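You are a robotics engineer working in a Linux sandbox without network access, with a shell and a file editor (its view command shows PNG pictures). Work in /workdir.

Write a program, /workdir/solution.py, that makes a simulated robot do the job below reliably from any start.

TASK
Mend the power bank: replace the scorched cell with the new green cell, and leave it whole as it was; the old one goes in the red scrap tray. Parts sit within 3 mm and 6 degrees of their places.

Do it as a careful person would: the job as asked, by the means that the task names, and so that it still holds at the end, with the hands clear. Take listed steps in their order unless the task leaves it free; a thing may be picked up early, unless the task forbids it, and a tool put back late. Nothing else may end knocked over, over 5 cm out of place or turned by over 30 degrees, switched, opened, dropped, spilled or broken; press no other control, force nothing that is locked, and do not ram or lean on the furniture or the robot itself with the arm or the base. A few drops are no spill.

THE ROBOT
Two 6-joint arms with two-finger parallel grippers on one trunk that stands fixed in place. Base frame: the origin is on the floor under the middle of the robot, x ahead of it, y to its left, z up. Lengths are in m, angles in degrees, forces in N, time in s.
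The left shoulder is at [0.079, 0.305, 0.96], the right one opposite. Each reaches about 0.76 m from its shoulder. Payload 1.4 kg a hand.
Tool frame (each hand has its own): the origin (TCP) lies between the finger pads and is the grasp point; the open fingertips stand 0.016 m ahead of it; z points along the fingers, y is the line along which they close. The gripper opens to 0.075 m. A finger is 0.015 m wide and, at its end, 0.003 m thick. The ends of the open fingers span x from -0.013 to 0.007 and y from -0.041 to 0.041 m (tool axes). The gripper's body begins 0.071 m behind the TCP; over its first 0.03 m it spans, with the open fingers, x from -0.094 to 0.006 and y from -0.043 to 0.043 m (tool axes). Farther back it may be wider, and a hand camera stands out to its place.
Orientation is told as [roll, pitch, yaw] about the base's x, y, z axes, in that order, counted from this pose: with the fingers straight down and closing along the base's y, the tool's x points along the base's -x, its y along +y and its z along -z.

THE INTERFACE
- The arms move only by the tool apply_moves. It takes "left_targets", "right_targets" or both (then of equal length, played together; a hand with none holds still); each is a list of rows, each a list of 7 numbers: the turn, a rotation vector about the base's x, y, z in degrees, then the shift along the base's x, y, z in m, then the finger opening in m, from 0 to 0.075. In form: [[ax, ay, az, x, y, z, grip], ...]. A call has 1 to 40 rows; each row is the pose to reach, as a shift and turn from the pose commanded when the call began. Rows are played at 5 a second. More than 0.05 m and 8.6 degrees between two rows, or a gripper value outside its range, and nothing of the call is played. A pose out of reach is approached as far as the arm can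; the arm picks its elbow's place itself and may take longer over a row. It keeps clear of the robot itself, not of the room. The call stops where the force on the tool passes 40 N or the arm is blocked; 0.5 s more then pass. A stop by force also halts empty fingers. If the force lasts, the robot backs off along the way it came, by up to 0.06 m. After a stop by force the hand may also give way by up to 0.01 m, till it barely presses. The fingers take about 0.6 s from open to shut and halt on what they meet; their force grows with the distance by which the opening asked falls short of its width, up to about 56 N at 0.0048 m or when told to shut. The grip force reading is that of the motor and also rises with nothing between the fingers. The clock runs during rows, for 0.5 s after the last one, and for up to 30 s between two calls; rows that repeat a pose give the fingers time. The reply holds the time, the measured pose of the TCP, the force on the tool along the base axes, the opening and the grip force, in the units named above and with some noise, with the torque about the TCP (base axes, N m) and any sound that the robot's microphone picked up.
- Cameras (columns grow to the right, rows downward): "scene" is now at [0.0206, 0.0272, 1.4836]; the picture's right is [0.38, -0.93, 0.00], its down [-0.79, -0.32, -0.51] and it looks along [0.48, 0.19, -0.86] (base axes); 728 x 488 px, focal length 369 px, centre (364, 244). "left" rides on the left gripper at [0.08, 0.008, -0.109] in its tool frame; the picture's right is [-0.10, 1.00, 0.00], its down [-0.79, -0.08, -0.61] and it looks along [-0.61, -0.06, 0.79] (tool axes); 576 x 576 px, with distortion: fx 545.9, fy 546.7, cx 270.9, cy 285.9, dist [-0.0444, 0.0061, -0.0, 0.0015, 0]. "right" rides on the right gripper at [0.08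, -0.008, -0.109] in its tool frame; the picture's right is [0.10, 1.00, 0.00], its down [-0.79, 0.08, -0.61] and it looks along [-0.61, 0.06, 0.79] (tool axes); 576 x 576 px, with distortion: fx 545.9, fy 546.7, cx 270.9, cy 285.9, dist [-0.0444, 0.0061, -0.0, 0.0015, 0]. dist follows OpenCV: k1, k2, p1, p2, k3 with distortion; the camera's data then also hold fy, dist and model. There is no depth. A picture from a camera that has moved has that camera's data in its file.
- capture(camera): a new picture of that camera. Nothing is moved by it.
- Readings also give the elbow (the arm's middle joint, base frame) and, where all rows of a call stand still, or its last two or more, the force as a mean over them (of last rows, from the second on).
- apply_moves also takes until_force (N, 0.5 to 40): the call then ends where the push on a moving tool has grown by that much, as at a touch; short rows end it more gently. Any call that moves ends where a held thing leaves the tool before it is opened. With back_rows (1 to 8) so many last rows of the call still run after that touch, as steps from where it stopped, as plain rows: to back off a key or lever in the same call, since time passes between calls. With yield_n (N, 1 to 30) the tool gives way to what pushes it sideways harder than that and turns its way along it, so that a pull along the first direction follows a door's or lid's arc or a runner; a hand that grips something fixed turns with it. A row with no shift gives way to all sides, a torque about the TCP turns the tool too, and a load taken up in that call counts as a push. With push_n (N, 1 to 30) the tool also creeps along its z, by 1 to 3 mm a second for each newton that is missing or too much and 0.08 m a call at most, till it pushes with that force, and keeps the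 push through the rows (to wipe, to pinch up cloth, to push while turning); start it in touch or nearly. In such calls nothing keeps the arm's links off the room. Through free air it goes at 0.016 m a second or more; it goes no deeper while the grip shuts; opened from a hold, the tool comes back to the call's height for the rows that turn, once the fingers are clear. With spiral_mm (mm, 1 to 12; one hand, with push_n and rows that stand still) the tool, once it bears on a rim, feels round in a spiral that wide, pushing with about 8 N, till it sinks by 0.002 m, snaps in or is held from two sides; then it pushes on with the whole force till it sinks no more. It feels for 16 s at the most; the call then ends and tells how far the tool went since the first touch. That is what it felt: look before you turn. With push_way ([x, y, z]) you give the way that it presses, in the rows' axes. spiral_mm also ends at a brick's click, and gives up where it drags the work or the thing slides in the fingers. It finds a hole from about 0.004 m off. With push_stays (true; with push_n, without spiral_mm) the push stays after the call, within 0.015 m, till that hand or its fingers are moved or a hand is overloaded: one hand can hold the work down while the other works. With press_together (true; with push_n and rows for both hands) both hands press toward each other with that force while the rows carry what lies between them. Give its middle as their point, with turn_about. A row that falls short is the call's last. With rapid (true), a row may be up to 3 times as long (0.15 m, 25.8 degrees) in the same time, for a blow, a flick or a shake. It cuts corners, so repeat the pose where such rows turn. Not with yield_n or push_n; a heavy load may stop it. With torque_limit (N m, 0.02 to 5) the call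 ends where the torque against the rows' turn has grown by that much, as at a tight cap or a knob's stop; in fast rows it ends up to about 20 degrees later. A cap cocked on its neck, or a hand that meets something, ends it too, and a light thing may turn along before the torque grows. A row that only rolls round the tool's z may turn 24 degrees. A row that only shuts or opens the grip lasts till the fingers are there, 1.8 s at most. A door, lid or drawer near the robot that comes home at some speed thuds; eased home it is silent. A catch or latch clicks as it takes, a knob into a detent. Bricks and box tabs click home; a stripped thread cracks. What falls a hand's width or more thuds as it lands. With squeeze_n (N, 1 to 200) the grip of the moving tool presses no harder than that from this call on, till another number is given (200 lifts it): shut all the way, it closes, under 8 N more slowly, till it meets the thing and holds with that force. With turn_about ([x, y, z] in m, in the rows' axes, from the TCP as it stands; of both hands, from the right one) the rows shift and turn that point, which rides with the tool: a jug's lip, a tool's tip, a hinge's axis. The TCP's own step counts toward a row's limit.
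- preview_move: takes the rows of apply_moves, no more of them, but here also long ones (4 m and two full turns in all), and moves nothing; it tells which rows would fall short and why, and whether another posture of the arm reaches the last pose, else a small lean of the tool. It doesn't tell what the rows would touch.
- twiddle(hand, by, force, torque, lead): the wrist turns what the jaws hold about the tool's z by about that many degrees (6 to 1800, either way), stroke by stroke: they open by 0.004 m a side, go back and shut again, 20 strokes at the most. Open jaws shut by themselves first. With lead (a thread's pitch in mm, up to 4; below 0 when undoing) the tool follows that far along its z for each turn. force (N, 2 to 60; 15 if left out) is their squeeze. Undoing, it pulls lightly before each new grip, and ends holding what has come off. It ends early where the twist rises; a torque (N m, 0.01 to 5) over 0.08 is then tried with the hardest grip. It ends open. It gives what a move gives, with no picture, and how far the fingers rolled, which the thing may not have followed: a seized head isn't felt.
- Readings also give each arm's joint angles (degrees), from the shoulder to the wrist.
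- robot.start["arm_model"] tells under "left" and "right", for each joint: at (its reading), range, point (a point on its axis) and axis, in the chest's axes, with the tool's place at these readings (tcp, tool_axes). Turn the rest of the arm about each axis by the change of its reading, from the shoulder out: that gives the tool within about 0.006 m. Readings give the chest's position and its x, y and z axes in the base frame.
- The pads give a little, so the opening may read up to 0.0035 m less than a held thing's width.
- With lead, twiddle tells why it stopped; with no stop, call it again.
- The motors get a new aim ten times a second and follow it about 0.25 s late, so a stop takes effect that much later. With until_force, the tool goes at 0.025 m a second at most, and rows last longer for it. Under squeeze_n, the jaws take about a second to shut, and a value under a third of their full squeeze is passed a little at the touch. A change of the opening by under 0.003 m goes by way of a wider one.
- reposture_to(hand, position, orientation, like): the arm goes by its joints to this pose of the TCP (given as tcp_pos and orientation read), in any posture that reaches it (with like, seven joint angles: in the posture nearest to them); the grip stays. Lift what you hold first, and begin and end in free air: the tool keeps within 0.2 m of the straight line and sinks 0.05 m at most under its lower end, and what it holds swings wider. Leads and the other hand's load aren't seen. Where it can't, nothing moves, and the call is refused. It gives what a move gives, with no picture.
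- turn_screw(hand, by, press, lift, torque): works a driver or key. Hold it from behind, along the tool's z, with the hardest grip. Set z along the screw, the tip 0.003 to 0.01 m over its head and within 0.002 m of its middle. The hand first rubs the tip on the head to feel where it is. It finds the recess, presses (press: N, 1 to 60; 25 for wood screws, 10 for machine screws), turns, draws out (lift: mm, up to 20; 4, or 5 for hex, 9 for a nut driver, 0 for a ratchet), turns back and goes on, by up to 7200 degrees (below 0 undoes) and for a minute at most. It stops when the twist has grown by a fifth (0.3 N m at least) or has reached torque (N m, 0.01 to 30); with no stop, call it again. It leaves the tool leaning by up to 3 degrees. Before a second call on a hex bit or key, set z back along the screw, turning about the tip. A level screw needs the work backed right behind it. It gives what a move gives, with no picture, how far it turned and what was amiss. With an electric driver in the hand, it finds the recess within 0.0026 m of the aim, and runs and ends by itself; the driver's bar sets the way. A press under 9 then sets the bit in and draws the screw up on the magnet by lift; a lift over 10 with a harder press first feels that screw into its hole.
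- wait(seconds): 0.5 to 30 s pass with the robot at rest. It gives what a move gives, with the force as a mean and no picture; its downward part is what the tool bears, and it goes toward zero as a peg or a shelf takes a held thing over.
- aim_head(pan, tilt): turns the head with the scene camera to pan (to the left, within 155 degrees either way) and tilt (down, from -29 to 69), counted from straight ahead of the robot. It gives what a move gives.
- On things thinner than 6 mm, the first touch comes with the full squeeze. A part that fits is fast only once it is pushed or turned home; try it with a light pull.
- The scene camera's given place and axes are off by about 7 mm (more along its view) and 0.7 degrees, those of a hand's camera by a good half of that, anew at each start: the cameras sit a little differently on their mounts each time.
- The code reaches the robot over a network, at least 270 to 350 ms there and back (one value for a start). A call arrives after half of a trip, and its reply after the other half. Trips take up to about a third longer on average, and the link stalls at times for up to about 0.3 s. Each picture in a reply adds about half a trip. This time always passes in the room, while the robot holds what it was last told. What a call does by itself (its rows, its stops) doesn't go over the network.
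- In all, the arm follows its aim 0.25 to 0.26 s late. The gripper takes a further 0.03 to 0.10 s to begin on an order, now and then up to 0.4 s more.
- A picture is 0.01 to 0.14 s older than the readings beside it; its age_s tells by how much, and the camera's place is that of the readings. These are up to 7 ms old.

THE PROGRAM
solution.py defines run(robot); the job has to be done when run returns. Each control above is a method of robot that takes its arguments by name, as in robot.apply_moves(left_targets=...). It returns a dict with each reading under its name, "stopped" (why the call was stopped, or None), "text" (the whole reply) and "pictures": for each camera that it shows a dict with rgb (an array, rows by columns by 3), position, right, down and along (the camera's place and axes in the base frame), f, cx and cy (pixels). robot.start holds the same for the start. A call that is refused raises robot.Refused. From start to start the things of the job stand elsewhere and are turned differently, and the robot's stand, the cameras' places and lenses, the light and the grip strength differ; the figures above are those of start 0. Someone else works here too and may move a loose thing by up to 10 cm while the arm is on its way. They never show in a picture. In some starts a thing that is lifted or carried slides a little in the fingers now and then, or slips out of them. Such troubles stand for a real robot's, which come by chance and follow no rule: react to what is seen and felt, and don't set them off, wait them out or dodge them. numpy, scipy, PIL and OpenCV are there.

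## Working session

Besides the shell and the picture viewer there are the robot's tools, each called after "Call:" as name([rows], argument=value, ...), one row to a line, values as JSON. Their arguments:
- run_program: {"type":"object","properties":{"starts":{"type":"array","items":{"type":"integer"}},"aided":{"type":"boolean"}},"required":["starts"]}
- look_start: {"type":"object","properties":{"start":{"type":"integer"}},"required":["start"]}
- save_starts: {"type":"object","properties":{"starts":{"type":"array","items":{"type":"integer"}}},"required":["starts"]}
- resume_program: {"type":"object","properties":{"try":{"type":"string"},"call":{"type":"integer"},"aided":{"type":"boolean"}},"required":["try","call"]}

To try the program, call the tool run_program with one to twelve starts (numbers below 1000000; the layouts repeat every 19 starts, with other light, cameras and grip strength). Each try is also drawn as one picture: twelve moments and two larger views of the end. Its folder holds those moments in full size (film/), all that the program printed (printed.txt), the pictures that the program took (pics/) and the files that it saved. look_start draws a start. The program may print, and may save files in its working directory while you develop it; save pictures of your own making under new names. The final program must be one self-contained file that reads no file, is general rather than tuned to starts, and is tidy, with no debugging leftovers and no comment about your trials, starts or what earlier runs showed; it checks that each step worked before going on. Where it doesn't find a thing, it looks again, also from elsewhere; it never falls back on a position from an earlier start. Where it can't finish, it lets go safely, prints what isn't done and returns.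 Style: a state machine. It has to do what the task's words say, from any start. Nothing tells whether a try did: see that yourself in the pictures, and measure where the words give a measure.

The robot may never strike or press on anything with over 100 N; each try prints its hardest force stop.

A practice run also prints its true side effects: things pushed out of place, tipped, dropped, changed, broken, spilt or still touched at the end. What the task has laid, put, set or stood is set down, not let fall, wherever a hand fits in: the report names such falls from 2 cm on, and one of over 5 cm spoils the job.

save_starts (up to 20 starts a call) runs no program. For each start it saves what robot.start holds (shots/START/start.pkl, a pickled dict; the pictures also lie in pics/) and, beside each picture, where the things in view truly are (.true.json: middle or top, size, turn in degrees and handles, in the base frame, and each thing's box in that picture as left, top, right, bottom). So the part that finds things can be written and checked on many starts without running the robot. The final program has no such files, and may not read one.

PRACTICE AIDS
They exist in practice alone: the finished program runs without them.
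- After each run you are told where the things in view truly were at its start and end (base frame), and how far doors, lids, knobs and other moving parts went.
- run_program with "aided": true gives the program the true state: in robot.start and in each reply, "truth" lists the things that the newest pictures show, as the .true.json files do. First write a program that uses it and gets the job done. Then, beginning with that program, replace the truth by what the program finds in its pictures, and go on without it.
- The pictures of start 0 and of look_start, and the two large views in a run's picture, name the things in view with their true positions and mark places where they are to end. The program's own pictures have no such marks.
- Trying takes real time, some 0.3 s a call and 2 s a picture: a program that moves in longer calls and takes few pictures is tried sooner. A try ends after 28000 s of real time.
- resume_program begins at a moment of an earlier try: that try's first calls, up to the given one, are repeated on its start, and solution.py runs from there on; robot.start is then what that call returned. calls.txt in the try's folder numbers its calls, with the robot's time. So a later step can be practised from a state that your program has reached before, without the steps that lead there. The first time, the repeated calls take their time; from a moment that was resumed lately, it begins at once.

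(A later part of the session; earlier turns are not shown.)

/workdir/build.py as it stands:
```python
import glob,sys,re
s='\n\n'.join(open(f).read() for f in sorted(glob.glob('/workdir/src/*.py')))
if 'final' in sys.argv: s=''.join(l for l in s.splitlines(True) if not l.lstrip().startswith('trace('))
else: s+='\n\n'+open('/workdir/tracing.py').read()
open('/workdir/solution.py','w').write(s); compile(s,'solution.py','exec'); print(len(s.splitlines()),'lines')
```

```bash
cd /workdir && cat src/30_things.py
```

```text
# ---------------------------------------------------------------------------
# The things of the job. Sizes are in millimetres. Each thing's frame has its
# origin under its middle, x along its length and z up.
# ---------------------------------------------------------------------------

def both(build):
    return [solid for side in (-1, 1) for solid in build(side)]


def walls(solid, thickness):
    """The four sides of a rounded box."""
    reaches = [solid.corners @ side for side in (X, Y, -X, -Y)]
    return [solid._replace(corners=solid.corners[reach > reach.max() - thickness * MM]) for reach in reaches]


SOCKETS = (-31.5, -10.5, 10.5, 31.5)
VISE = [box(GREY, (138.4, 70.3), (-0.3, 14.9), bevel=1), box(BLUE, (115.3, 29.8), (14.9, 38), bevel=0.5),
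        rod(METAL, 7.8, (-46.9, -37.6), (0, 21.1), bevel=0.3, order=(0, 2, 1)),
        rod(METAL, 2.5, (-37.6, -26), (0, 21.1), trust=0, order=(0, 2, 1)),
        *both(lambda k: [box(GREY, (24, 23), (-0.3, 6.3), (79.4 * k, 0), bevel=0.5),
                         rod(METAL, 4.5, (6.3, 8.4), (81.9 * k, 0), bevel=0.5),
                         box(GREY, (79.1, 12.4), (14.9, 28.1), (0, 23.5 * k), bevel=1),
                         box(RED, (75.7, 2), (14.9, 27), (0, 16 * k))])]
RACK = [box(BLACK, (109.2, 23.7), (38, 45.2), bevel=0.3),
        *both(lambda k: [box(BLACK, (9.8, 16), (45.2, 85.7), (49 * k, 0), bevel=0.3),
                         rod(METAL, 1.9, (85.7, 102.2), (49 * k, 0), bevel=1)])]
COVER = [box(BLUE, (115.4, 29.7), (0, 78.2), bevel=1, radius=3.5),
         *both(lambda k: [box(BLACK, (13.2, 5.65), (78.2, 78.3), (27 * k, 0)),
                          box(WHITE, (56, 0.1), (45, 51), (0, 14.85 * k), trust=0)])]
BOARD = [box(BLACK, (108, 21.6), (0, 7.6), bevel=0.3), box(GREEN, (87.7, 21.1), (7.6, 9)),
         box(GREY, (9.6, 9.6), (9, 12.4), bevel=0.7),
         *both(lambda k: [rod(METAL, 2.7, (7.6, 7.65), (49 * k, 0)),
                          box(METAL, (14.2, 6.7), (9, 17), (27.1 * k, 0), trust=0),
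                          box(WHITE, (14.2, 6.7), (17, 17.1), (27.1 * k, 0)),
                          box(BLACK, (12, 4.7), (17.1, 17.15), (27.1 * k, 0))])]
BRIDGE = [box(ORANGE, (108, 21.65), (0, 9), bevel=0.3), box(METAL, (80.2, 7.1), (9, 9.1)),
          *[box(METAL, (8, 8), (-0.1, 0), (socket, 0)) for socket in SOCKETS],
          *both(lambda k: [rod(METAL, 2.7, heights, (49 * k, 0)) for heights in ((9, 9.05), (-0.05, 0))])]
TRAY = [box(RED, (114, 84), (0, 4), radius=8, trust=0), *walls(box(RED, (115, 85), (0, 24), bevel=1.5, radius=8), 4.1)]
TRAY_FLOOR = 4 * MM
UPRIGHT, OVERTURNED = np.eye(4), turn(X * np.pi)
ON_SIDES, ON_ENDS = (both(lambda k: [turn(axis * k * 90 * DEG)]) for axis in (X, Y))
OPEN = 0.075
FINGERS_DOWN = np.diag([-1.0, 1.0, -1.0, 1.0])
BACK_OFF = unit(np.array([0.3, 0, -1]))
ARM_PLATE = [box(BLACK, (240, 834), (870, 895), (47, 0)),
             *both(lambda k: [box(BLACK, (100, 100), (895, 1020), (65, 302 * k))])]
HAND_BODY = [box(BLACK, (100, 96), (-101, -62), (-44, 0)), box(BLACK, (40, 50), (-135, -95), (85, 0)),
             box(BLACK, (60, 30), (-135, -105), (35, 0)), box(BLACK, (64, 64), (-200, -101), (-44.5, 0)),
             box(BLACK, (100, 100), (-280, -200), (-44.5, 0))]


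def cell_solids(paint):
    return [rod(paint, 8.93, (0, 65), bevel=1.7), rod(WHITE if paint == GREEN else BLACK, 7, (65, 65.05)),
            rod(METAL, 3.6, (65, 65.2))]


@functools.lru_cache(maxsize=None)
def hand_shape(side, gap):
    """The fingers in the tool's frame at an opening in millimetres, as their camera sees them."""
    blade = [(6, -0.1, 16), (6, 2.8, 16), (-7.9, -0.1, 15), (-7.9, 2.8, 15), (6, 7.6, -11.2),
             (6, 3.8, -54), (6, 7.6, -54), (-67.7, 2.6, -56), (-67.7, 7.6, -56)]
    root = [(6, 7.6, -11.2), (6, 3, -11.2), (6, 24.9, -53.6), (6, 24.9, -62), (6, 5, -62),
            (-70, 8, -56), (-70, 20, -62), (-70, 8, -62)]
    slider = box(BLACK, (4, 59), (-81, -62.8), (3.6, (gap / 2 - 5.55) * (1 if side == "left" else -1)))
    return Shape(slider, *both(lambda k: [Solid(np.add(part, gap / 2 * Y) * (1, k, 1) * MM, BLACK)
                                          for part in (blade, root)]), creases=0)


def skin(solids, spacing=12 * MM):
    """Points all over the solids' faces."""
    points = [corner for solid in solids for corner in solid.corners]
    for solid in solids:
        for triangle in solid.corners[ConvexHull(solid.corners).simplices]:
            count = int(np.ptp(triangle, axis=0).max() / spacing) + 1
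            points += [(i, j, count - i - j) @ triangle / count for i in range(count + 1) for j in range(count + 1 - i)]
    points = np.array(points)
    return points[np.unique((points / spacing * 2).round(), axis=0, return_index=True)[1]]


@functools.lru_cache(maxsize=None)
def hand_skin(gap):
    """Points on the hand, and the room that each needs: the farther from the fingertips, the more."""
    points = skin([*hand_shape("left", gap).solids[1:], *HAND_BODY])
    return points, np.interp(-points[:, 2], (0, 0.06, 0.28), (0, 3 * MM, 10 * MM))


def box_distance(points, low, high):
    """How far points are from a box; below zero inside it."""
    beyond = np.maximum(low - points, points - high)
    return np.linalg.norm(np.maximum(beyond, 0), axis=-1) + np.minimum(beyond.max(axis=-1), 0)


class Thing:
    """A rigid thing and what is known of it. Its pose is in the vise's frame; None while it is lost."""

    def __init__(self, name, solids, hue, rests=(UPRIGHT,), creases=0.3):
        self.name, self.solids, self.hue, self.rests = name, solids, hue, rests
        self.shape = Shape(*solids, creases=creases)
        self.low, self.high = self.shape.corners.min(axis=0), self.shape.corners.max(axis=0)
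        self.boxes = [np.array([bound(solid.corners, axis=0) for solid in solids]) for bound in (np.min, np.max)]
        self.middle = self.high[2] / 2 * Z
        self.painted = {paint: np.vstack([solid.corners for solid in solids if solid.paint == paint])
                        for paint in {hue, solids[0].paint}}
        self.round, self.tall = bool(self.high[0] < 0.01), bool(self.high[2] > 0.03)
        self.skin, self.seated = skin(solids), False
        self.pose, self.last_pose, self.hints = None, np.eye(4), []

    def lose(self, *hints):
        """Forget where it is, but for poses that are worth a look."""
        self.pose, self.last_pose, self.hints = None, self.pose, [self.pose, *hints]

    def distance(self, points):
        """How far points are from the box round the thing or, near it, from those round its solids."""
        points = carry(inv(self.pose), points)
        distance = box_distance(points, self.low, self.high)
        near = distance < 0.02
        distance[near] = box_distance(points[near][:, None], *self.boxes).min(axis=1, initial=0.02)
        return distance

    def heading(self, placed):
        """The direction on the table of its longer side."""
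        side = placed[:, 2 if self.round or abs(placed[2, 0]) > 0.7 else 0]
        return np.arctan2(side[1], side[0])

    def grounded(self, turned):
        """The pose in which it rests on the table turned like that, with its middle over the origin."""
        placed = turned @ shift(*-self.middle)
        return shift(z=-carry(placed, self.shape.corners)[:, 2].min()) @ placed

    def settled(self, placed):
        """The pose in which it comes to rest on the table from this one."""
        up = max((placed[:3, :3] @ rest[2, :3] for rest in (*self.rests, *ON_SIDES)), key=lambda axis: axis[2])
        return shift(*carry(placed, self.middle)[:2]) @ self.grounded(turn(np.cross(up, Z)) @ pose(placed[:3, :3]))


class Grasp(NamedTuple):
    """A part's pose in the tool's frame, its width there, and whether it can leave and enter its seat like that.

    The fingers may close higher or lower by `leeway`, and open wider than the part by `slack`.
    """
    hold: np.ndarray
    width: float
    cost: float
    seats: bool
    leeway: float
    slack: float = 22 * MM

    @property
    def opening(self):
        return min(self.width + self.slack, OPEN)


class Shove(NamedTuple):
    """Moving a part that stays on the table: its axis that must be up, the tool's way and the part's last pose.

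    All are seen from the part's first pose. The fingers may pinch it on the way, or close on a wall of it at the end.
    """
    up: np.ndarray
    way: list
    outcome: np.ndarray
    opening: float
    cost: float
    pinching: bool = False
    wall: float = 0.0

    @property
    def hold(self):
        return inv(self.way[0])

    def seen_from(self, frame):
        return self._replace(up=self.up @ frame[:3, :3], way=inv(frame) @ self.way, outcome=inv(frame) @ self.outcome @ frame)


def pointing(heading, pitch):
    """The tool's turn with the camera behind and the fingers leaning forward from straight down."""
    return turn(Z * heading * DEG) @ turn(-Y * pitch * DEG) @ FINGERS_DOWN


def pinches(tip, width, pitches, best, side=UPRIGHT, cost=0.0, ahead=0.0, leeway=2.3):
    """Grasps that come against the z of `side` and close along its y, with the fingers' ends at `tip`."""
    def tool(heading, pitch):
        lean = shift(ahead * MM, 0, 7 * MM * abs(np.sin((pitch + 4) * DEG))) @ pointing(0, pitch)
        return shift(*np.multiply(tip, MM)) @ side @ turn(Z * heading * DEG) @ lean @ shift(1 * MM, 0, -15.5 * MM)

    return [Grasp(inv(tool(heading, pitch)), width * MM, cost + abs(pitch - best) / 8,
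                  side is UPRIGHT and -30 < pitch < 40, leeway * MM)
            for heading in (0, 180) for pitch in pitches]


def scoops():
    """One finger reaches into the cover that lies on a face, and raises its upper wall until both can close on it."""
    rim, hinge = np.array([0, 12.65, 0]) * MM, np.array([0, -14.85, 78.2]) * MM
    for lean in (25, 33, 41, 49, 57):
        side = turn(-X * (90 + lean) * DEG)
        depth, opening = 18 / np.cos(lean * DEG), 7 + 26 / np.sin(lean * DEG)
        tilts = [turn_about(hinge, X * tilt * DEG) for tilt in np.linspace(0, 90 - lean, 16)]
        swings = np.array([carry(tilt, rim) - rim for tilt in tilts])
        lags = np.maximum((swings[-1] - swings) @ side[:3, 1] + (opening / 2 - 4.1) * MM, -3 * MM)
        tip = rim / MM - carry(side, (0, opening / 2 - 3, depth))
        for grasp in pinches(tip, 0, (-10, 10, 30), 10, side, (49 - lean) ** 2 / 64):
            way = [shift(*swing + lag * side[:3, 1]) @ inv(grasp.hold) for swing, lag in zip(swings, lags)]
            yield Shove(Y, way, tilts[-1], opening * MM, grasp.cost, wall=2.2 * MM)


def lay_overs(lean):
    """The fingers pinch a strip that stands on its edge, leaning over by that much, and tip it onto its underside."""
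    def tilted(tilt):
        return turn_about(np.array([0, -10.8, 9 * (tilt > 0)]) * MM, X * tilt * DEG)

    start = tilted(lean)
    for grasp in pinches((0, 4, 5), 0, (-20, 0, 20, 35), 0, ON_SIDES[0]):
        way = [inv(start) @ shift(y=min(lean - tilt, 3) * MM) @ tilted(tilt) @ inv(grasp.hold)
               for tilt in np.arange(lean, -43, -3)]
        yield Shove(start[1, :3], way, inv(start) @ tilted(-90), 24 * MM, grasp.cost, pinching=True)


def somersaults(thickness):
    """The fingers lead one end of an overturned strip over the other, which they keep pressed on the table."""
    end, hinge = np.array([44, 0, 4]) * MM, np.array([-54, 0, 4.5]) * MM
    for grasp in pinches((44, 0, 7), 21.4, (-28, 28), 0, OVERTURNED):
        if grasp.hold[2, 0] < 0:
            way = [shift(*carry(turn_about(hinge, Y * tilt * DEG), end) - end)
                   @ shift(z=np.interp(tilt, (0, 50, 75, 135, 176), (0, thickness - 7, thickness + 2, thickness, 0)) * MM)
                   @ turn_about(end, Y * min(tilt, 56) * DEG) @ inv(grasp.hold) for tilt in range(0, 178, 3)]
            yield Shove(-Z, way, turn_about(hinge, Y * np.pi), grasp.opening, grasp.cost, pinching=True)


def pushes(part, placed):
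    """For each side of the part and some distances, the ways for the fingertips to push it along the table."""
    for quarter, distance in itertools.product(range(4), (0.03, 0.07, 0.12, 0.17)):
        frame = turn(-Z * (part.heading(placed) + quarter * 90 * DEG)) @ placed
        low, high = (bound(carry(frame, part.skin), axis=0) for bound in (np.min, np.max))
        ways = []
        for heading, pitch, roll in itertools.product((0, 90, 180, 270), (-20, 0, 20, 35), (0, -35, 35)):
            tool = turn(X * roll * DEG) @ pointing(heading, pitch)
            opening = 4 * MM if heading % 180 or roll else (high[1] - low[1]) / 2
            hand = carry(tool, hand_skin(round(opening / MM))[0])
            lift, back = 3 * MM - hand[:, 2].min(), carry(tool, BACK_OFF)
            tips, gap = hand[hand[:, 2] + lift < high[2]], 4 * MM + high[2] * max(back[0] / back[2], 0)
            touch = shift(low[0] - tips[:, 0].max(), (low[1] + high[1]) / 2 - tips[:, 1].mean(), lift) @ tool
            way = [shift(x) @ touch for x in np.r_[-gap:distance:6 * MM, distance, distance - gap]]
            cost = 5 + 10 * distance + 5 * bool(heading % 180 or roll) + abs(pitch - (20 if heading == 0 else 0)) / 10
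            ways.append(Shove(Z, way, shift(distance), opening, cost).seen_from(frame))
        yield ways


class Part(Thing):
    """A part of the power bank. It is guided up to `guided` above its seat and can move sideways from `free` on."""

    def __init__(self, name, solids, hue, rests, grasps, turnovers, seat, guided, free, snaps=False):
        super().__init__(name, solids, hue, (UPRIGHT, OVERTURNED, *rests))
        self.grasps, self.seat, self.snaps = grasps, shift(*np.multiply(seat, MM)), snaps
        self.turnovers = [shove.seen_from(turn(Z * spin)) for shove in turnovers for spin in (0, np.pi)]
        self.guided, self.free = guided * MM, free * MM
        self.pose, self.seated = self.seat, True

    def twins(self, placed):
        """The poses that can't be told from this one and offer other grasps."""
        if not self.round:
            return [placed]
        if abs(placed[2, 2]) < 0.7:
            return [placed @ turn(Z * np.arctan2(placed[2, 1], placed[2, 0]))]
        square = placed @ turn(Z * np.arctan2(placed[0, 1], placed[0, 0]))
        return [square @ turn(Z * spin * DEG) for spin in ([0] if self.rise(placed) else range(0, 360, 15))]

    def rise(self, placed):
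        """How far it has to be lifted from this pose to get free of the bank."""
        offset = placed[:3, 3] - self.seat[:3, 3]
        return max(self.free - offset[2], 0) if np.linalg.norm(offset[:2]) < 0.012 else 0


def cover():
    grasps = (pinches((0, 0, 50), 29.7, range(-55, 56, 10), 15, leeway=7)
              + pinches((0, 0, 28), 29.7, (-55, -45, -35, -10, 15, 35, 45, 55), 15, OVERTURNED, leeway=7))
    return Part("cover", COVER, BLUE, ON_SIDES + ON_ENDS, grasps, scoops(), (0, 0, 38), guided=66, free=74, snaps=True)


def label_reversed(view, placed):
    """Whether the ends of the longer line of the cover's label show where they would with the cover upside down."""
    eye = inv(placed)[:3, 3]
    z, x = np.mgrid[19:59:0.5, -40:40:0.5]
    face = carry(placed, np.dstack([x, np.full_like(x, 14.85 * np.sign(eye[1])), z]) * MM)
    ink = cv2.morphologyEx(sample(view.rgb[..., 0], view.pixels(face)), cv2.MORPH_TOPHAT, np.ones((21, 1)))
    right, wrong = (ink[(np.abs(np.abs(x) - 24) < 4) & (np.abs(z - row) < 4)].mean() for row in (48, 30.2))
    return abs(unit(eye)[1]) > 0.35 and wrong > 1.6 * right + 0.5


def strip(name, solids, hue, level, snaps, leans=(0,)):
    """A flat part that slides down the two posts. On its edge, it can rest at any of the leans."""
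    grasps = []
    for x in (0, -22, 22, -40, 40):
        grasps += [grasp._replace(seats=grasp.seats and abs(x) < 30)
                   for grasp in pinches((x, 0, 3), 21.4, range(-25, 46, 10), 5, cost=abs(x) / 5)]
        grasps += pinches((x, 0, 6), 21.4, (-20, 5, 30), 5, OVERTURNED, abs(x) / 5)
    rests = []
    for lean, side in itertools.product(leans, (-1, 1)):
        rests.append(turn(X * side * (90 + lean) * DEG))
        grasps += pinches(5 * Z - lean / 5 * rests[-1][2, :3], 10.5 + lean / 4, (-20, 5, 30), 5, inv(rests[-1]))
    turnovers = itertools.chain(*map(lay_overs, leans), somersaults(max(solid.corners[:, 2].max() for solid in solids) / MM))
    return Part(name, solids, hue, rests, grasps, turnovers, (0, 0, level), 102.2 - level, 102.2 - level, snaps)


def cell(name, paint, socket):
    flank, grasps = turn(Y * 90 * DEG), []
    for pitch in (5, 15, 25, 35):
        grasps += pinches((0, 0, 46 + pitch / 15), 17.5, [pitch], 15, ahead=pitch / 10 - 1.5, leeway=6)
    for height in (14, 32, 51):
        grasps += pinches((-5.5, 0, height), 17.5, (-35, -15, 10, 35), 10, flank, 3 + abs(height - 32) / 20)
    grasps += pinches((-5.5, 0, 32.6), 65, (-35, -15, 10, 35), 10, flank @ turn(Z * 90 * DEG), 6)
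    return Part(name, cell_solids(paint), paint, ON_ENDS, grasps, [], (socket, 0, 20.6), guided=24.6, free=80)


def spot(view, camera, thing, paint, rests=(UPRIGHT,), others=(), allowed=lambda point: True):
    """Ways for the thing to rest on the plane z = 0 and cover a patch of a paint: (overlap, pose), best first."""
    def on_level(pixel, height):
        ray = camera[:3, :3] @ np.r_[(pixel - view.centre) / view.focal, 1]
        return (camera[:3, 3] + ray * (height - camera[2, 3]) / min(ray[2], -1e-3))[:2]

    def lay_over(patch, centre, rest):
        height = carry(rest, thing.middle)[2]
        placed = inv(camera) @ shift(*on_level(centre, height)) @ rest
        if not 0.05 < placed[2, 3] < 1.3:
            return 0, None
        outline = view.pixels(carry(placed, thing.painted[paint]))
        corner = outline.min(axis=0).round()
        size = np.minimum(np.ptp(outline, axis=0).astype(int) + 2, 600)
        stencil = cv2.fillConvexPoly(np.zeros(size[::-1], np.float32),
                                     cv2.convexHull((outline - corner).round().astype(np.int32)), 1)
        if not 0.1 * stencil.sum() < patch.sum() < 2.5 * stencil.sum():
            return 0, None
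        window = (tuple(size + size // 2 * 2), tuple(corner + (size - 1) / 2 + 1))
        shared, unseen = (cv2.matchTemplate(cv2.getRectSubPix(mask, *window), stencil, cv2.TM_CCORR)
                          for mask in (patch, hidden))
        _, overlap, _, offset = cv2.minMaxLoc(shared / (stencil.sum() - 0.85 * unseen + patch.sum() - shared))
        return overlap, shift(*on_level(centre + offset - size // 2, height)) @ rest

    patches = view.patches[paint].copy()
    hidden = np.zeros_like(patches)
    for shape, placed in others:
        hidden |= shape.silhouette(view, placed) > 0
        alike = shape.silhouette(view, placed, (paint,) if paint < BLACK else (BLUE, GREEN, BLACK, CHARRED, GREY))
        patches &= cv2.dilate(alike, np.ones((5, 5))) == 0
    count, labels, boxes, centres = cv2.connectedComponentsWithStats(cv2.dilate(np.uint8(patches), np.ones((3, 3))))
    hidden = np.pad(np.float32(hidden & (labels == 0)), 1, constant_values=1)
    largest = [label for label in 1 + np.argsort(-boxes[1:count, cv2.CC_STAT_AREA])
               if allowed(on_level(centres[label], thing.middle[2]))]
    found = []
    for label, rest in itertools.product(largest[:12], rests):
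        patch = np.pad(np.float32(labels == label), 1)
        yaws = [0] if thing.round and abs(rest[2, 2]) > 0.5 else range(0, 180, 15)
        found.append(max((lay_over(patch, centres[label], thing.grounded(turn(Z * yaw * DEG) @ rest)) for yaw in yaws),
                         key=first))
    return sorted((entry for entry in found if entry[0] > 0.2), key=first, reverse=True)
```

```bash
cd /workdir && cat src/50_bench.py
```

```text
# ---------------------------------------------------------------------------
# The bench: where everything is, as the cameras tell it
# ---------------------------------------------------------------------------

TABLE_HEIGHT = 0.73
RIM_HEIGHT = 0.045
GOOD_MATCH, SURE_MATCH = 0.5, 0.7
SAMPLES = 4000
GRID_STEP, GRID_HALF = 4 * MM, 125
GRID = np.dstack([*np.mgrid[-GRID_HALF:GRID_HALF, -GRID_HALF:GRID_HALF], np.zeros((2 * GRID_HALF,) * 2)]) * GRID_STEP


def grid_index(points):
    index = np.clip(np.round(points[..., :2] / GRID_STEP).astype(int) + GRID_HALF, 0, 2 * GRID_HALF - 1)
    return index[..., 0], index[..., 1]


def depth_within(mask):
    """For each square of the grid, how far it is from the nearest one outside the mask."""
    return cv2.distanceTransform(np.uint8(mask), cv2.DIST_L2, 5) * GRID_STEP


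def cheapest(costs, count, apart):
    """(cost, point) of the cheapest squares of the grid that are that far apart."""
    costs, found = costs.copy(), []
    while len(found) < count and costs.min() < np.inf:
        best = np.unravel_index(costs.argmin(), costs.shape)
        found.append((costs[best], GRID[best]))
        costs[np.linalg.norm(GRID - GRID[best], axis=2) < apart] = np.inf
    return found


def level_spread(placed, degrees, millimetres):
    """Covariance, in its own frame, of a thing that may have turned and shifted that much on the table."""
    change = adjoint(pose(placed[:3, :3].T))
    return change @ spread((0.3, 0.3, degrees), (millimetres, millimetres, 0.5)) @ change.T


class Look(NamedTuple):
    """A picture, its camera's pose, the robot's parts in it, and the doubt about a pose seen in it."""
    view: View
    camera: np.ndarray
    own: list
    doubt: object


class Bench:
    """All poses are in the vise's frame, whose y points away from the robot."""

    def __init__(self, robot):
        self.robot = robot
        self.arms = [Arm(robot, side) for side in ("left", "right")]
        self.vise, self.rack = Thing("vise", VISE, BLUE), Thing("rack", RACK, BLACK)
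        self.vise.pose = self.rack.pose = np.eye(4)
        self.plate = Thing("plate of the arms", ARM_PLATE, BLACK)
        self.tray = Thing("scrap tray", TRAY, RED, creases=0)
        self.cover = cover()
        self.board = strip("charging board", BOARD, GREEN, 94.7, snaps=True, leans=(0, 41))
        self.bridge = strip("contact bridge", BRIDGE, ORANGE, 85.7, snaps=False)
        self.cells = [cell("cell", GREEN, socket) for socket in SOCKETS]
        self.old, self.new = cell("scorched cell", CHARRED, 0), cell("new cell", GREEN, 0)
        self.old.pose, self.new.pose, self.new.seated = None, None, False
        self.bare = np.ones(GRID.shape[:2], bool)
        self.heights = self.inland = np.zeros(GRID.shape[:2])
        self.walls = (-np.inf, np.inf)
        eye, along = (np.array(robot.start["pictures"]["scene"][key]) for key in ("position", "along"))
        self.set_frame(shift(*eye + along * (TABLE_HEIGHT - eye[2]) / along[2]) @ turn(-Z * np.arctan2(*along[:2])))

    def set_frame(self, vise):
        """Take the vise to stand like that in the robot's frame. Until it is seen, that is where the head looks."""
        self.plate.pose = inv(vise)
        for arm in self.arms:
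            arm.base = self.plate.pose
            arm.update_pose()

    def things(self, *but):
        """The things whose places are known."""
        every = [self.vise, self.rack, self.plate, self.tray, self.cover, self.board, self.bridge,
                 self.old, self.new, *self.cells]
        return [thing for thing in every if thing.pose is not None and thing not in but]

    def around(self, look, *but):
        return look.own + [(thing.shape, inv(look.camera) @ thing.pose) for thing in self.things(*but)]

    def picture(self, camera):
        return View(self.robot.capture(camera=camera)["pictures"][camera])

    def arms_from_head(self, view):
        """(shape, pose) of the arms' parts in the frame of the head's camera."""
        return [(shape, inv(arm.base @ view.pose) @ placed) for arm in self.arms for shape, placed in arm.outline()]

    def find_bank(self, view):
        """Set up the vise's frame from a picture of the head's that shows the closed bank."""
        camera, own = shift(z=-TABLE_HEIGHT) @ view.pose, self.arms_from_head(view)
        whole = Thing("power bank", VISE + moved(COVER, self.cover.seat), BLUE)
        for overlap, placed in spot(view, camera, whole, BLUE, others=own)[:3]:
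            if placed[:2, 1] @ placed[:2, 3] < 0:
                placed = placed @ turn(Z * np.pi)
            found = fit(view, whole.shape, inv(camera) @ placed, spread((0.1, 0.1, 8), (6, 6, 1)), own)
            trace("note", "bank", overlap, found.match, found.support)
            if overlap > 0.55 and found.match > 0.6 and found.support > 20:
                self.set_frame(view.pose @ found.pose)
                return True
        return False

    def fit_vise(self, look):
        """Fit the vise together with what is snapped fast to it."""
        fast = (self.vise, self.rack, *(part for part in (self.board, self.cover) if part.seated))
        return fit(look.view, joined(fast), inv(look.camera), 2 * look.doubt(np.eye(4)), self.around(look, *fast))

    def look_from_head(self, point=(0, -0.04, 0)):
        way = carry(inv(self.plate.pose), point) - self.robot.start["pictures"]["scene"]["position"] * Z
        self.robot.aim_head(pan=float(np.arctan2(way[1], way[0]) / DEG),
                            tilt=float(min(np.arcsin(-unit(way)[2]) / DEG + 2, 68)))
        view = self.picture("scene")
        own = self.arms_from_head(view)
        look = Look(view, self.plate.pose @ view.pose, own, lambda placed: spread((0.4, 0.4, 1), 4))
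        found = self.fit_vise(look)
        trace("note", "head vise", found.match, found.support)
        if found.match > GOOD_MATCH:
            look = Look(view, inv(found.pose), own, lambda placed: spread(0.3, 1))
        return look

    def look_from_hand(self, arm, load_shows=True):
        """Take a picture, and learn from it how the camera sits on the hand and where the hand is."""
        view, fingers = self.picture(arm.side), hand_shape(arm.side, round(arm.gap / MM * 2) / 2)
        if not arm.load and len(arm.mount_errors) < 9:
            found = fit(view, fingers, inv(arm.given_mount), spread(0.4, 3))
            trace("note", "mount", found.match, tw(inv(arm.given_mount @ found.pose)))
            if found.match > GOOD_MATCH:
                arm.mount_errors.append(to_twist(inv(arm.given_mount @ found.pose)))
        look = Look(view, arm.pose @ arm.mount, [(fingers, inv(arm.mount))], arm.doubt)
        if arm.load and load_shows:
            self.measure_hold(look, arm)
        found = self.fit_vise(look)
        trace("vise", self, arm, look, found)
        if found.match > GOOD_MATCH and found.support > 25:
            covariance = np.linalg.inv(found.information + np.linalg.inv(spread(10, 50)))
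            change = adjoint(shift(*-arm.pose[:3, 3]))
            arm.learn(inv(found.pose @ from_twist(covariance @ found.gradient)), 3 * change @ covariance @ change.T)
        return look._replace(camera=arm.pose @ arm.mount)

    def measure_hold(self, look, arm):
        """Find how the load sits between the fingers, where it may have slid and turned."""
        def held(play):
            return fit(look.view, part.shape, inv(arm.mount) @ arm.first_hold, change @ play @ change.T, others)

        part, others = arm.load, self.around(look, arm.load)
        change = adjoint(inv(arm.first_hold) @ shift(z=10 * MM))
        near, wide = held(spread(0.8, 0.7)), held(spread((1.5, 8, 1.5), (4, 0.7, 4)))
        if max(near.match, wide.match) < 0.6:
            far = held(spread((1, 8, 1), (4, 0.5, 8)))
            wide = far if far.match > wide.match + 0.08 else wide
        trace("hold", self, arm, look, near, wide)
        outlines = [look.view.pixels(carry(found.pose, part.shape.corners)) for found in (near, wide)]
        slid = max(np.ptp(bound(outlines, axis=1), axis=0).max() for bound in (np.min, np.max)) > 5
        if slid and wide.match > max(near.match + 0.08, 0.4):
            arm.hold = arm.first_hold = arm.mount @ wide.pose
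        elif near.match > 0.35:
            arm.hold = arm.mount @ near.pose
        arm.update_pose()

    def showing(self, look, thing, placed):
        """Some pixels at which the thing would show at a pose in the camera's frame, and its paint at each."""
        rows, columns = np.nonzero(thing.shape.silhouette(look.view, placed))
        pixels = np.random.default_rng(0).permutation(np.column_stack([columns, rows]))[:SAMPLES]
        rays = np.column_stack([(pixels - look.view.centre) / look.view.focal, np.ones(len(pixels))])
        depth, solid = thing.shape.cast(placed, rays)
        shown = depth < 9
        for shape, where in self.around(look, thing):
            shown &= shape.cast(where, rays)[0] > depth
        return (pixels[shown, 1], pixels[shown, 0]), thing.shape.paints[solid[shown]]

    def tinge(self, look, thing, placed):
        """How much more of its hue the thing's coloured body shows than the picture does at large."""
        pixels, paints = self.showing(look, thing, placed)
        tinge = look.view.tinge[..., thing.hue]
        shown = tinge[pixels][paints == thing.hue] - np.median(tinge)
        return shown.mean() if len(shown) > 0.15 * len(paints) else np.nan

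    def markings(self, look, thing, placed):
        """At most 1: how blotchy and brown a charred thing is, or how well another's label and contacts lack its hue."""
        pixels, paints = self.showing(look, thing, placed)
        if not len(paints):
            return 0
        if thing.hue == CHARRED:
            brown = look.view.tinge[..., ORANGE] - look.view.tinge[..., RED]
            shown = len(paints) / min(np.count_nonzero(thing.shape.silhouette(look.view, placed)), SAMPLES)
            foreign = (look.view.patches[GREEN] | look.view.patches[BLUE])[pixels].mean()
            return min(brown[pixels].std() / 0.021 - 1, 4 * shown - 1, 1) - 3 * foreign
        tinge, width = look.view.tinge[..., thing.hue], int(0.02 * look.view.focal[0] / max(placed[2, 3], 0.1))
        lack, marked = (cv2.dilate(tinge, np.ones((width, width))) - tinge)[pixels], paints != thing.hue
        return unit(lack - lack.mean()) @ unit(marked - marked.mean())

    def fit_thing(self, look, thing, guess, covariance):
        """Fit the thing near the guess; where its hue is lacking it does not match at all."""
        found = fit(look.view, thing.shape, inv(look.camera) @ guess, covariance + look.doubt(guess),
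                    self.around(look, thing))
        pale = thing.hue != CHARRED and self.tinge(look, thing, found.pose) < 0.04
        return found._replace(match=0) if pale else found

    def measure(self, look, thing, covariance, least=GOOD_MATCH):
        """If the thing is about where it is thought to be, take the pose in which it is seen."""
        found = self.fit_thing(look, thing, thing.pose, covariance)
        trace("measure", self, thing, look, thing.pose, found, found.match > least)
        if found.match > least:
            thing.pose = look.camera @ found.pose
        return found.match > least

    def clashes(self, thing, placed):
        """From 0 to 2: how clearly the thing would float at that pose, or be inside something."""
        if isinstance(thing, Part) and thing.rise(placed):
            return 0
        points, core = carry(placed, thing.skin), carry(placed, np.outer((0.3, 1, 1.7), thing.middle))
        return (int(not -5 * MM < min(points[:, 2].min(), self.clearance(points, thing).min()) < 0.015)
                + int(thing.round and min(other.distance(core).min() for other in self.things(thing)) < 3 * MM))

    def sighting(self, look, thing, guess, covariance):
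        """Fit a lost thing near the guess: (how likely it is to be there, its pose, the fit)."""
        found = self.fit_thing(look, thing, guess, covariance)
        before, flip = thing.last_pose, turn_about(thing.middle, X * np.pi)
        if (thing.hue == CHARRED and look.camera @ found.pose[:, 2] @ before[:, 2] < 0
                or thing is self.cover and label_reversed(look.view, found.pose)):
            found = found._replace(pose=found.pose @ flip)
        placed = look.camera @ found.pose
        spin = np.arctan2(*before[:3, 0] @ placed[:3, 1::-1])
        placed = placed @ turn(Z * (spin if thing.round else np.round(spin / np.pi) * np.pi))
        pixels, paints = self.showing(look, thing, found.pose)
        painted = np.any([look.view.patches[paint][pixels] for paint in thing.painted], axis=0)
        size = np.linalg.norm(thing.high - thing.low) * look.view.focal[0] / max(found.pose[2, 3], 0.1)
        score = (found.match * found.support / (found.support + 1 + size / 50) + 0.5 * self.markings(look, thing, found.pose)
                 + 0.4 * painted.sum() / (len(paints) + 10) - 0.6 * self.clashes(thing, placed)
                 + 0.1 * placed[2, :3] @ before[2, :3] - bool(thing.hints) * np.linalg.norm((placed - before)[:2, 3]))
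        return score, placed, found

    def askew_sighting(self, look, thing, placed):
        """The same for a thing that may lean or lie on something, and so be nearer than it seems."""
        change = adjoint(shift(*thing.middle))
        for share in (1, 0.3):
            nearer = np.r_[0, 0, 0, 0.08 * (inv(placed) @ look.camera)[:3, 3]]
            score, placed, found = self.sighting(
                look, thing, placed, share * (change @ spread(7, 2) @ change.T + np.outer(nearer, nearer)))
        return score - 0.15, placed, found

    def discover(self, look, thing, tumbled=True, least=0.55):
        """Look for the thing anywhere on the table: upright, or any way up if it may have tumbled."""
        def allowed(point):
            return (self.inland[grid_index(point)] < 0.05 + thing.high[0]
                    or tumbled and np.linalg.norm(point - thing.last_pose[:2, 3]) < 0.2)

        paints, rests, guesses = (thing.painted, thing.rests, thing.hints[:]) if tumbled else ([thing.hue], [UPRIGHT], [])
        for paint in paints:
            spots = spot(look.view, look.camera, thing, paint, rests, self.around(look, thing), allowed)
            guesses += [shift(z=TRAY_FLOOR * self.in_tray(thing, placed)) @ placed for _, placed in spots[:2 + len(rests)]]
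        sightings = sorted((self.sighting(look, thing, guess, level_spread(guess, 8, 4)) for guess in guesses), key=first)
        if len(rests) > 1:
            sightings += [self.askew_sighting(look, thing, placed) for _, placed, _ in sightings[-3:]]
        sightings = [(score, placed, found) for score, placed, found in sightings if score > least and found.match > 0.43]
        trace("sightings", self, thing, look, sightings)
        if sightings:
            thing.pose = max(sightings, key=first)[1]
        return bool(sightings)

    def track(self, look, thing):
        """Whether the thing is still about where it was. Its pose becomes the one seen; else it is lost."""
        before, ends = thing.pose, [thing.low, thing.high]
        if self.measure(look, thing, level_spread(before, 3, 5), SURE_MATCH):
            return True
        thing.lose()
        if self.discover(look, thing) and np.abs(carry(thing.pose, ends) - carry(before, ends)).max() > 0.015:
            thing.pose, thing.hints = None, [before, thing.pose]
        return thing.pose is not None

    def loose(self):
        """The things of the job that lie about on the table."""
        return [thing for thing in self.things(self.vise, self.rack, self.plate, self.old, *(arm.load for arm in self.arms))
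                if not thing.seated]

    def notice_moves(self, look):
        """Follow loose things that are no longer seen where they were, but somewhere else."""
        for thing in self.loose():
            before = thing.last_pose = thing.pose
            if not self.measure(look, thing, level_spread(before, 2, 3)):
                self.discover(look, thing, tumbled=False, least=0.85)
            if not 0.015 < np.linalg.norm((thing.pose - before)[:3, 3]) < 0.13:
                thing.pose = before
            trace("note", "MOVED " + thing.name) if thing.pose is not before else None

    def in_tray(self, thing, placed):
        tray = self.tray
        return tray in self.things(thing) and np.all(np.abs(carry(inv(tray.pose) @ placed, thing.middle))[:2] < tray.high[:2])

    def landing(self, part):
        """Where the part would first meet something if it fell straight down."""
        placed, points = part.pose, carry(part.pose, part.skin)
        while min(points[:, 2].min(), self.clearance(points, part).min()) > 1 * MM:
            placed, points = shift(z=-2 * MM) @ placed, points - 2 * MM * Z
        return placed

    def lookouts(self, thing):
        """Points to look at for a lost thing: first those near its last place and hidden from the head."""
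        costs = np.linalg.norm((GRID - thing.last_pose[:3, 3])[..., :2], axis=2) + 0.15 * self.bare
        costs[(self.clearance(GRID + 0.02 * Z) < 0.015) | (depth_within(~self.bare) > 0.08)] = np.inf
        return [point + 0.02 * Z for _, point in cheapest(costs, 14, 0.09)]

    def map_table(self, look):
        """Find the bare table top: what is smooth, of one tint and joined to the ground round the vise.

        `inland` tells how deep each square of the table lies inside something unknown.
        """
        smooth = cv2.GaussianBlur(look.view.rgb, (0, 0), 1.2)
        rough = np.sqrt(np.sum(np.square(np.gradient(np.log(smooth + 15), axis=(0, 1))), axis=(0, 3)))
        pixels = look.view.pixels(carry(inv(look.camera), GRID))
        ring = (np.abs(np.linalg.norm(GRID / (0.12, 0.08, 1), axis=2) - 1) < 0.05) & look.view.shows(pixels)
        columns, rows = pixels[ring].astype(int).T
        tint = chroma(smooth)
        even = (rough < 0.05) & (np.linalg.norm(tint - np.median(tint[rows, columns], axis=0), axis=2) < 0.06)
        _, labels = cv2.connectedComponents(cv2.morphologyEx(np.uint8(even), cv2.MORPH_OPEN, np.ones((5, 5))),
                                            connectivity=4)
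        bare = np.isin(labels, labels[rows, columns]) & (labels > 0)
        self.bare = (sample(np.float32(bare), pixels) > 0.5) & look.view.shows(pixels)
        table = cv2.fillConvexPoly(np.zeros(GRID.shape[:2]), cv2.convexHull(cv2.findNonZero(np.uint8(self.bare))), 1)
        on_table = (depth_within(table == 0) < 0.03) & (np.abs(GRID).max(axis=2) < 0.49)
        self.inland = np.where(on_table, depth_within(~self.bare & ~self.covered(look)), np.inf)

    def covered(self, look):
        """The squares of the grid that known things hide."""
        known = np.max([thing.shape.silhouette(look.view, inv(look.camera) @ thing.pose) for thing in self.things()], axis=0)
        return sample(cv2.dilate(known, np.ones((13, 13))), look.view.pixels(carry(inv(look.camera), GRID))) > 0

    def map_heights(self, look):
        """Take whatever is neither bare nor a known thing to be in the way: low near the robot, tall beyond the vise.

        A wall may stand wherever the table and the room of the shoulders end.
        """
        unknown = cv2.morphologyEx(np.uint8(~self.bare & ~self.covered(look)), cv2.MORPH_CLOSE, np.ones((51, 1)))
        beyond = GRID[..., 1] > 0.045
        depth = depth_within(~self.bare & (~self.covered(look) | (unknown > 0) & beyond))
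        self.heights = np.where(beyond, np.interp(depth, (0.01, 0.145), (0, 0.27)), np.interp(depth, (0.006, 0.014), (0, 0.05)))
        free = [*GRID[self.bare, 0], *(arm.shoulder[0] + side for arm in self.arms for side in (-0.18, 0.18))]
        self.walls = min(free), max(free)

    def greens(self, look, cells):
        greens = np.array([self.tinge(look, one, inv(look.camera) @ one.seat) for one in cells])
        trace("note", "greens", greens)
        return greens

    def find_scorched(self, look):
        """The socket's cell that alone is not green is the scorched one."""
        greens = self.greens(look, self.cells)
        worst, second = np.argsort(greens)[:2]
        if np.isnan(greens).any() or greens[worst] > 0.4 * greens[second] or greens[second] < 0.2:
            return False
        self.old.pose = self.old.seat = self.new.seat = self.cells.pop(worst).seat
        return True

    def clearance(self, points, *but, berth=0.0):
        """How far each point is from everything but the table, less a berth round loose cells and the robot.

        The rim of something unknown may be just its shadow, so it counts as very near but not as touched.
        """
        heights = self.heights[grid_index(points)]
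        above = np.maximum(points[..., 2] - heights, np.select([heights == 0, heights < RIM_HEIGHT], [1, 2 * MM], -1))
        return np.min([thing.distance(points) - berth * (thing.round and not thing.seated or thing is self.plate)
                       for thing in self.things(*but)]
                      + [above, points[..., 0] - self.walls[0], self.walls[1] - points[..., 0]], axis=0)


@functools.lru_cache(maxsize=None)
def joined(things):
    return Shape(*[solid for thing in things for solid in moved(thing.solids, getattr(thing, "seat", thing.pose))])
```

```bash
cd /workdir && python build.py && cat tracing.py && cat st.sh story.py | head -60 && df -h . | tail -1
```

```text
2040 lines
# dev-only hooks, appended by build.py
import sys,time; sys.path.insert(0,'/workdir')
from rec import Rec
import looks as _looks
np.set_printoptions(precision=2,suppress=True,linewidth=220)
_T={'log':sys.stdout,'robot':None,'t0':time.process_time(),'draw':True,'dir':'.'}
_N={'cover':'blue cover','charging board':'charging board','contact bridge':'orange contact bridge','scorched cell':'scorched cell','new cell':'new green cell','scrap tray':'red scrap tray'}
def tw(T): t=to_twist(T); return np.r_[t[:3]/DEG,t[3:]/MM]
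def _up(T): i=np.abs(T[2,:3]).argmax(); return '+-'[int(T[2,i]<0)]+'xyz'[i]+'%d'%(np.arccos(min(abs(T[2,i]),1))/DEG)
def _w(*a):
    print(f"{_T['robot'].n:4d}",*[round(float(x),2) if isinstance(x,(float,np.floating)) else x for x in a],file=_T['log'],flush=True)
def _true(name):
    r=_T['robot']; c=[t for t in r.start.get('truth') or [] if t['name']=='blue cover']
    t=[t for t in r.last.get('truth') or [] if t['name']==_N.get(name) and 'centre' in t]
    if not c or not t: return ''
    c=c[0]; t=t[0]; B=shift(*c['centre'][:2],.73)@turn(Z*c['yaw']*DEG)
    return f"TRUE {carry(inv(B),t['centre'])/MM} yaw {t['yaw']-c['yaw']} tilt {t['tilt']}"
def _draw(look,shape,T,others,col):
    if not _T['draw']: return
    n=_T['robot'].n
    if _T.get('n')!=n: _T['n']=n; _T['im']=cv2.resize((255*(np.clip(look.view.rgb[:,:,::-1],0,255)/255)**.75).astype('uint8'),None,fx=1.5,fy=1.5,interpolation=cv2.INTER_CUBIC)
    im=_T['im']
    for p in shape.edges(look.view,T,others).pixels: cv2.circle(im,tuple(int(round(x*8)) for x in (p+.5)*1.5-.5),9,col,-1,cv2.LINE_AA,3)
    cv2.imwrite(f"{_T['dir']}/f{n:04d}.jpg",im[::-1,::-1] if im.shape[0]==im.shape[1] else im)
def trace(kind,*a):
    if _T['robot'] is None: return
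    if kind=='state': _T['state']=a[1].__name__
    if kind in('measure','sightings') and 'looks' in _T: _looks.dump(_T['looks'],_T['robot'],_T.get('state'),kind,*a[:3],a[3] if kind=='measure' else None)
    if kind=='hold' and 'looks' in _T: _looks.dump(_T['looks'],_T['robot'],_T.get('state'),kind,a[0],a[1].load,a[2])
    if kind=='note': _w('  ',*a)
    elif kind=='state': _w('==',a[1].__name__,a[0].part and a[0].part.name,a[0].place,'cpu',round(time.process_time()-_T['t0']))
    elif kind=='move':
        arm,r,n=a; s=arm.side
        _w('     mv',s[0],n,'t',r['clock'],(arm.pose[:3,3]/MM).round(1),'F',r[s+'_ft_force'],'gap',arm.gap/MM,r[s+'_grip_force'],r['stopped'] or '',*[l for l in r['text'].splitlines() if 'heard' in l])
    elif kind=='vise':
        b,arm,look,f=a; d=difference(inv(f.pose)@inv(arm.mount),arm.pose)
        creep=tw(inv(arm.forward(arm.motors)[0])@arm.base@look.view.pose@inv(arm.given_mount))[3:]
        _w('   vise',f.match,round(f.support),'corr',np.r_[d[:3]/DEG,d[3:]/MM],'creep',creep,'q',(arm.joints/DEG).round())
        fast=(b.vise,b.rack,*(p for p in (b.board,b.cover) if p.seated)); _draw(look,joined(fast),f.pose,b.around(look,*fast),(0,0,255))
        _draw(look,*look.own[0],[],(255,255,0))
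    elif kind=='hold':
        b,arm,look,n,w=a; p=arm.load; f=w if w.match>n.match+.1 else n
        _w('   hold',p.name,n.match,tw(arm.mount@n.pose@inv(arm.first_hold)),w.match,tw(arm.mount@w.pose@inv(arm.first_hold)),'mid',carry(look.camera@f.pose,p.middle)/MM,_true(p.name))
        _draw(look,p.shape,f.pose,b.around(look,p),(0,255,255))
    elif kind=='measure':
        b,t,look,g,f,there=a
        _w('   measure',t.name,there,f.match,round(f.support),tw(inv(g)@look.camera@f.pose),'mid',carry(look.camera@f.pose,t.middle)/MM,_true(t.name))
        _draw(look,t.shape,f.pose,b.around(look,t),(255,0,255) if there else (255,255,255))
    elif kind=='sightings':
        b,t,look,S=a; S=sorted(S,key=first,reverse=True)
        _w('   sightings',t.name,*['| %s s%.2f m%.2f %s'%(_up(p),s,f.match,(carry(p,t.middle)/MM).round()) for s,p,f in S[:2]],_true(t.name))
        if S: _draw(look,t.shape,S[0][2].pose,b.around(look,t),(255,0,255))
    elif kind=='plan':
        p,best=a[:2]
        if best: _w('   plan',p.name,best.cost,best.arm.side,'tool z',(best.source@inv(best.grasp.hold))[:3,2],'at',inv(best.grasp.hold)[:3,3]/MM,'goal',_up(best.goal),tw(best.goal).round(),*a[2:])
        else: _w('   plan',p.name,'NONE')
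def run(robot):
    robot=Rec(robot); _T['robot']=robot; _T['log']=open('log.txt','w'); _T['looks']=open('looks.pkl','wb')
    Job(robot).run()
#!/bin/bash
python story.py "$@" | sed -E 's/the fingers did not close well on the [a-z ]*/badclose /g; s/the (cover|charging board|contact bridge|new cell|scorched cell) //g; s/neither hand can put[a-z ]*/noplan /g; s/was stopped in row//g; s/slipped out of the[a-z ]*/slip /g; s/is not where it was/gone/g; s/did not stay where[a-z ]*/nostay /g'
# one line per run: drops, sightings by hand, plans, troubles
import sys,glob,re
for d in sorted(glob.glob(f'runs/{sys.argv[1]}*')):
    out=[]; st=''; sight=None
    for l in open(d+'/log.txt'):
        l=re.sub(r'\s+',' ',l.strip()); l=re.sub(r'\.([ \]])',r'\1',l).replace('[ ','['); n=l.split(' ')[0]
        if m:=re.search(r'== (\w+)',l):
            st=m[1]; cpu=l.split()[-1]
            if st=='choose' and sight: out.append(sight); sight=None
            if st=='shove': out.append(f'SHOVE@{n}')
        elif 'DROP' in l or 'MOVED' in l or 'Error' in l or 'nowhere' in l: out.append('\n  '+l)
        elif 'TROUBLE' in l: out.append(f'!{n} '+l.split('TROUBLE ')[1][:46])
        elif m:=re.search(r'sightings .*? \| (\S+) s\S+ (m\S+) (\[.*?\])',l): sight=f'({m[1]} {m[2]} {m[3]})' if st!='replan' and st!='survey' else None
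        elif (m:=re.search(r'plan .*? ([\d.]+) (left|right).*goal (\S+)',l)) and st=='choose' and (len(sys.argv)>2 or out and out[-1][0]=='('): out.append(f'{m[2][0]}{float(m[1]):.0f}>{m[3]}')
    o=[x for i,x in enumerate(out) if not any(re.sub(r'!\d+','',x)==re.sub(r'!\d+','',y) and x[0]=='!' for y in out[max(0,i-3):i])]
    print('#',d[5:],'cpu',cpu,*o[:int(sys.argv[3]) if len(sys.argv)>3 else 40])
/dev/vda        252G   13G   69G  16% /
```

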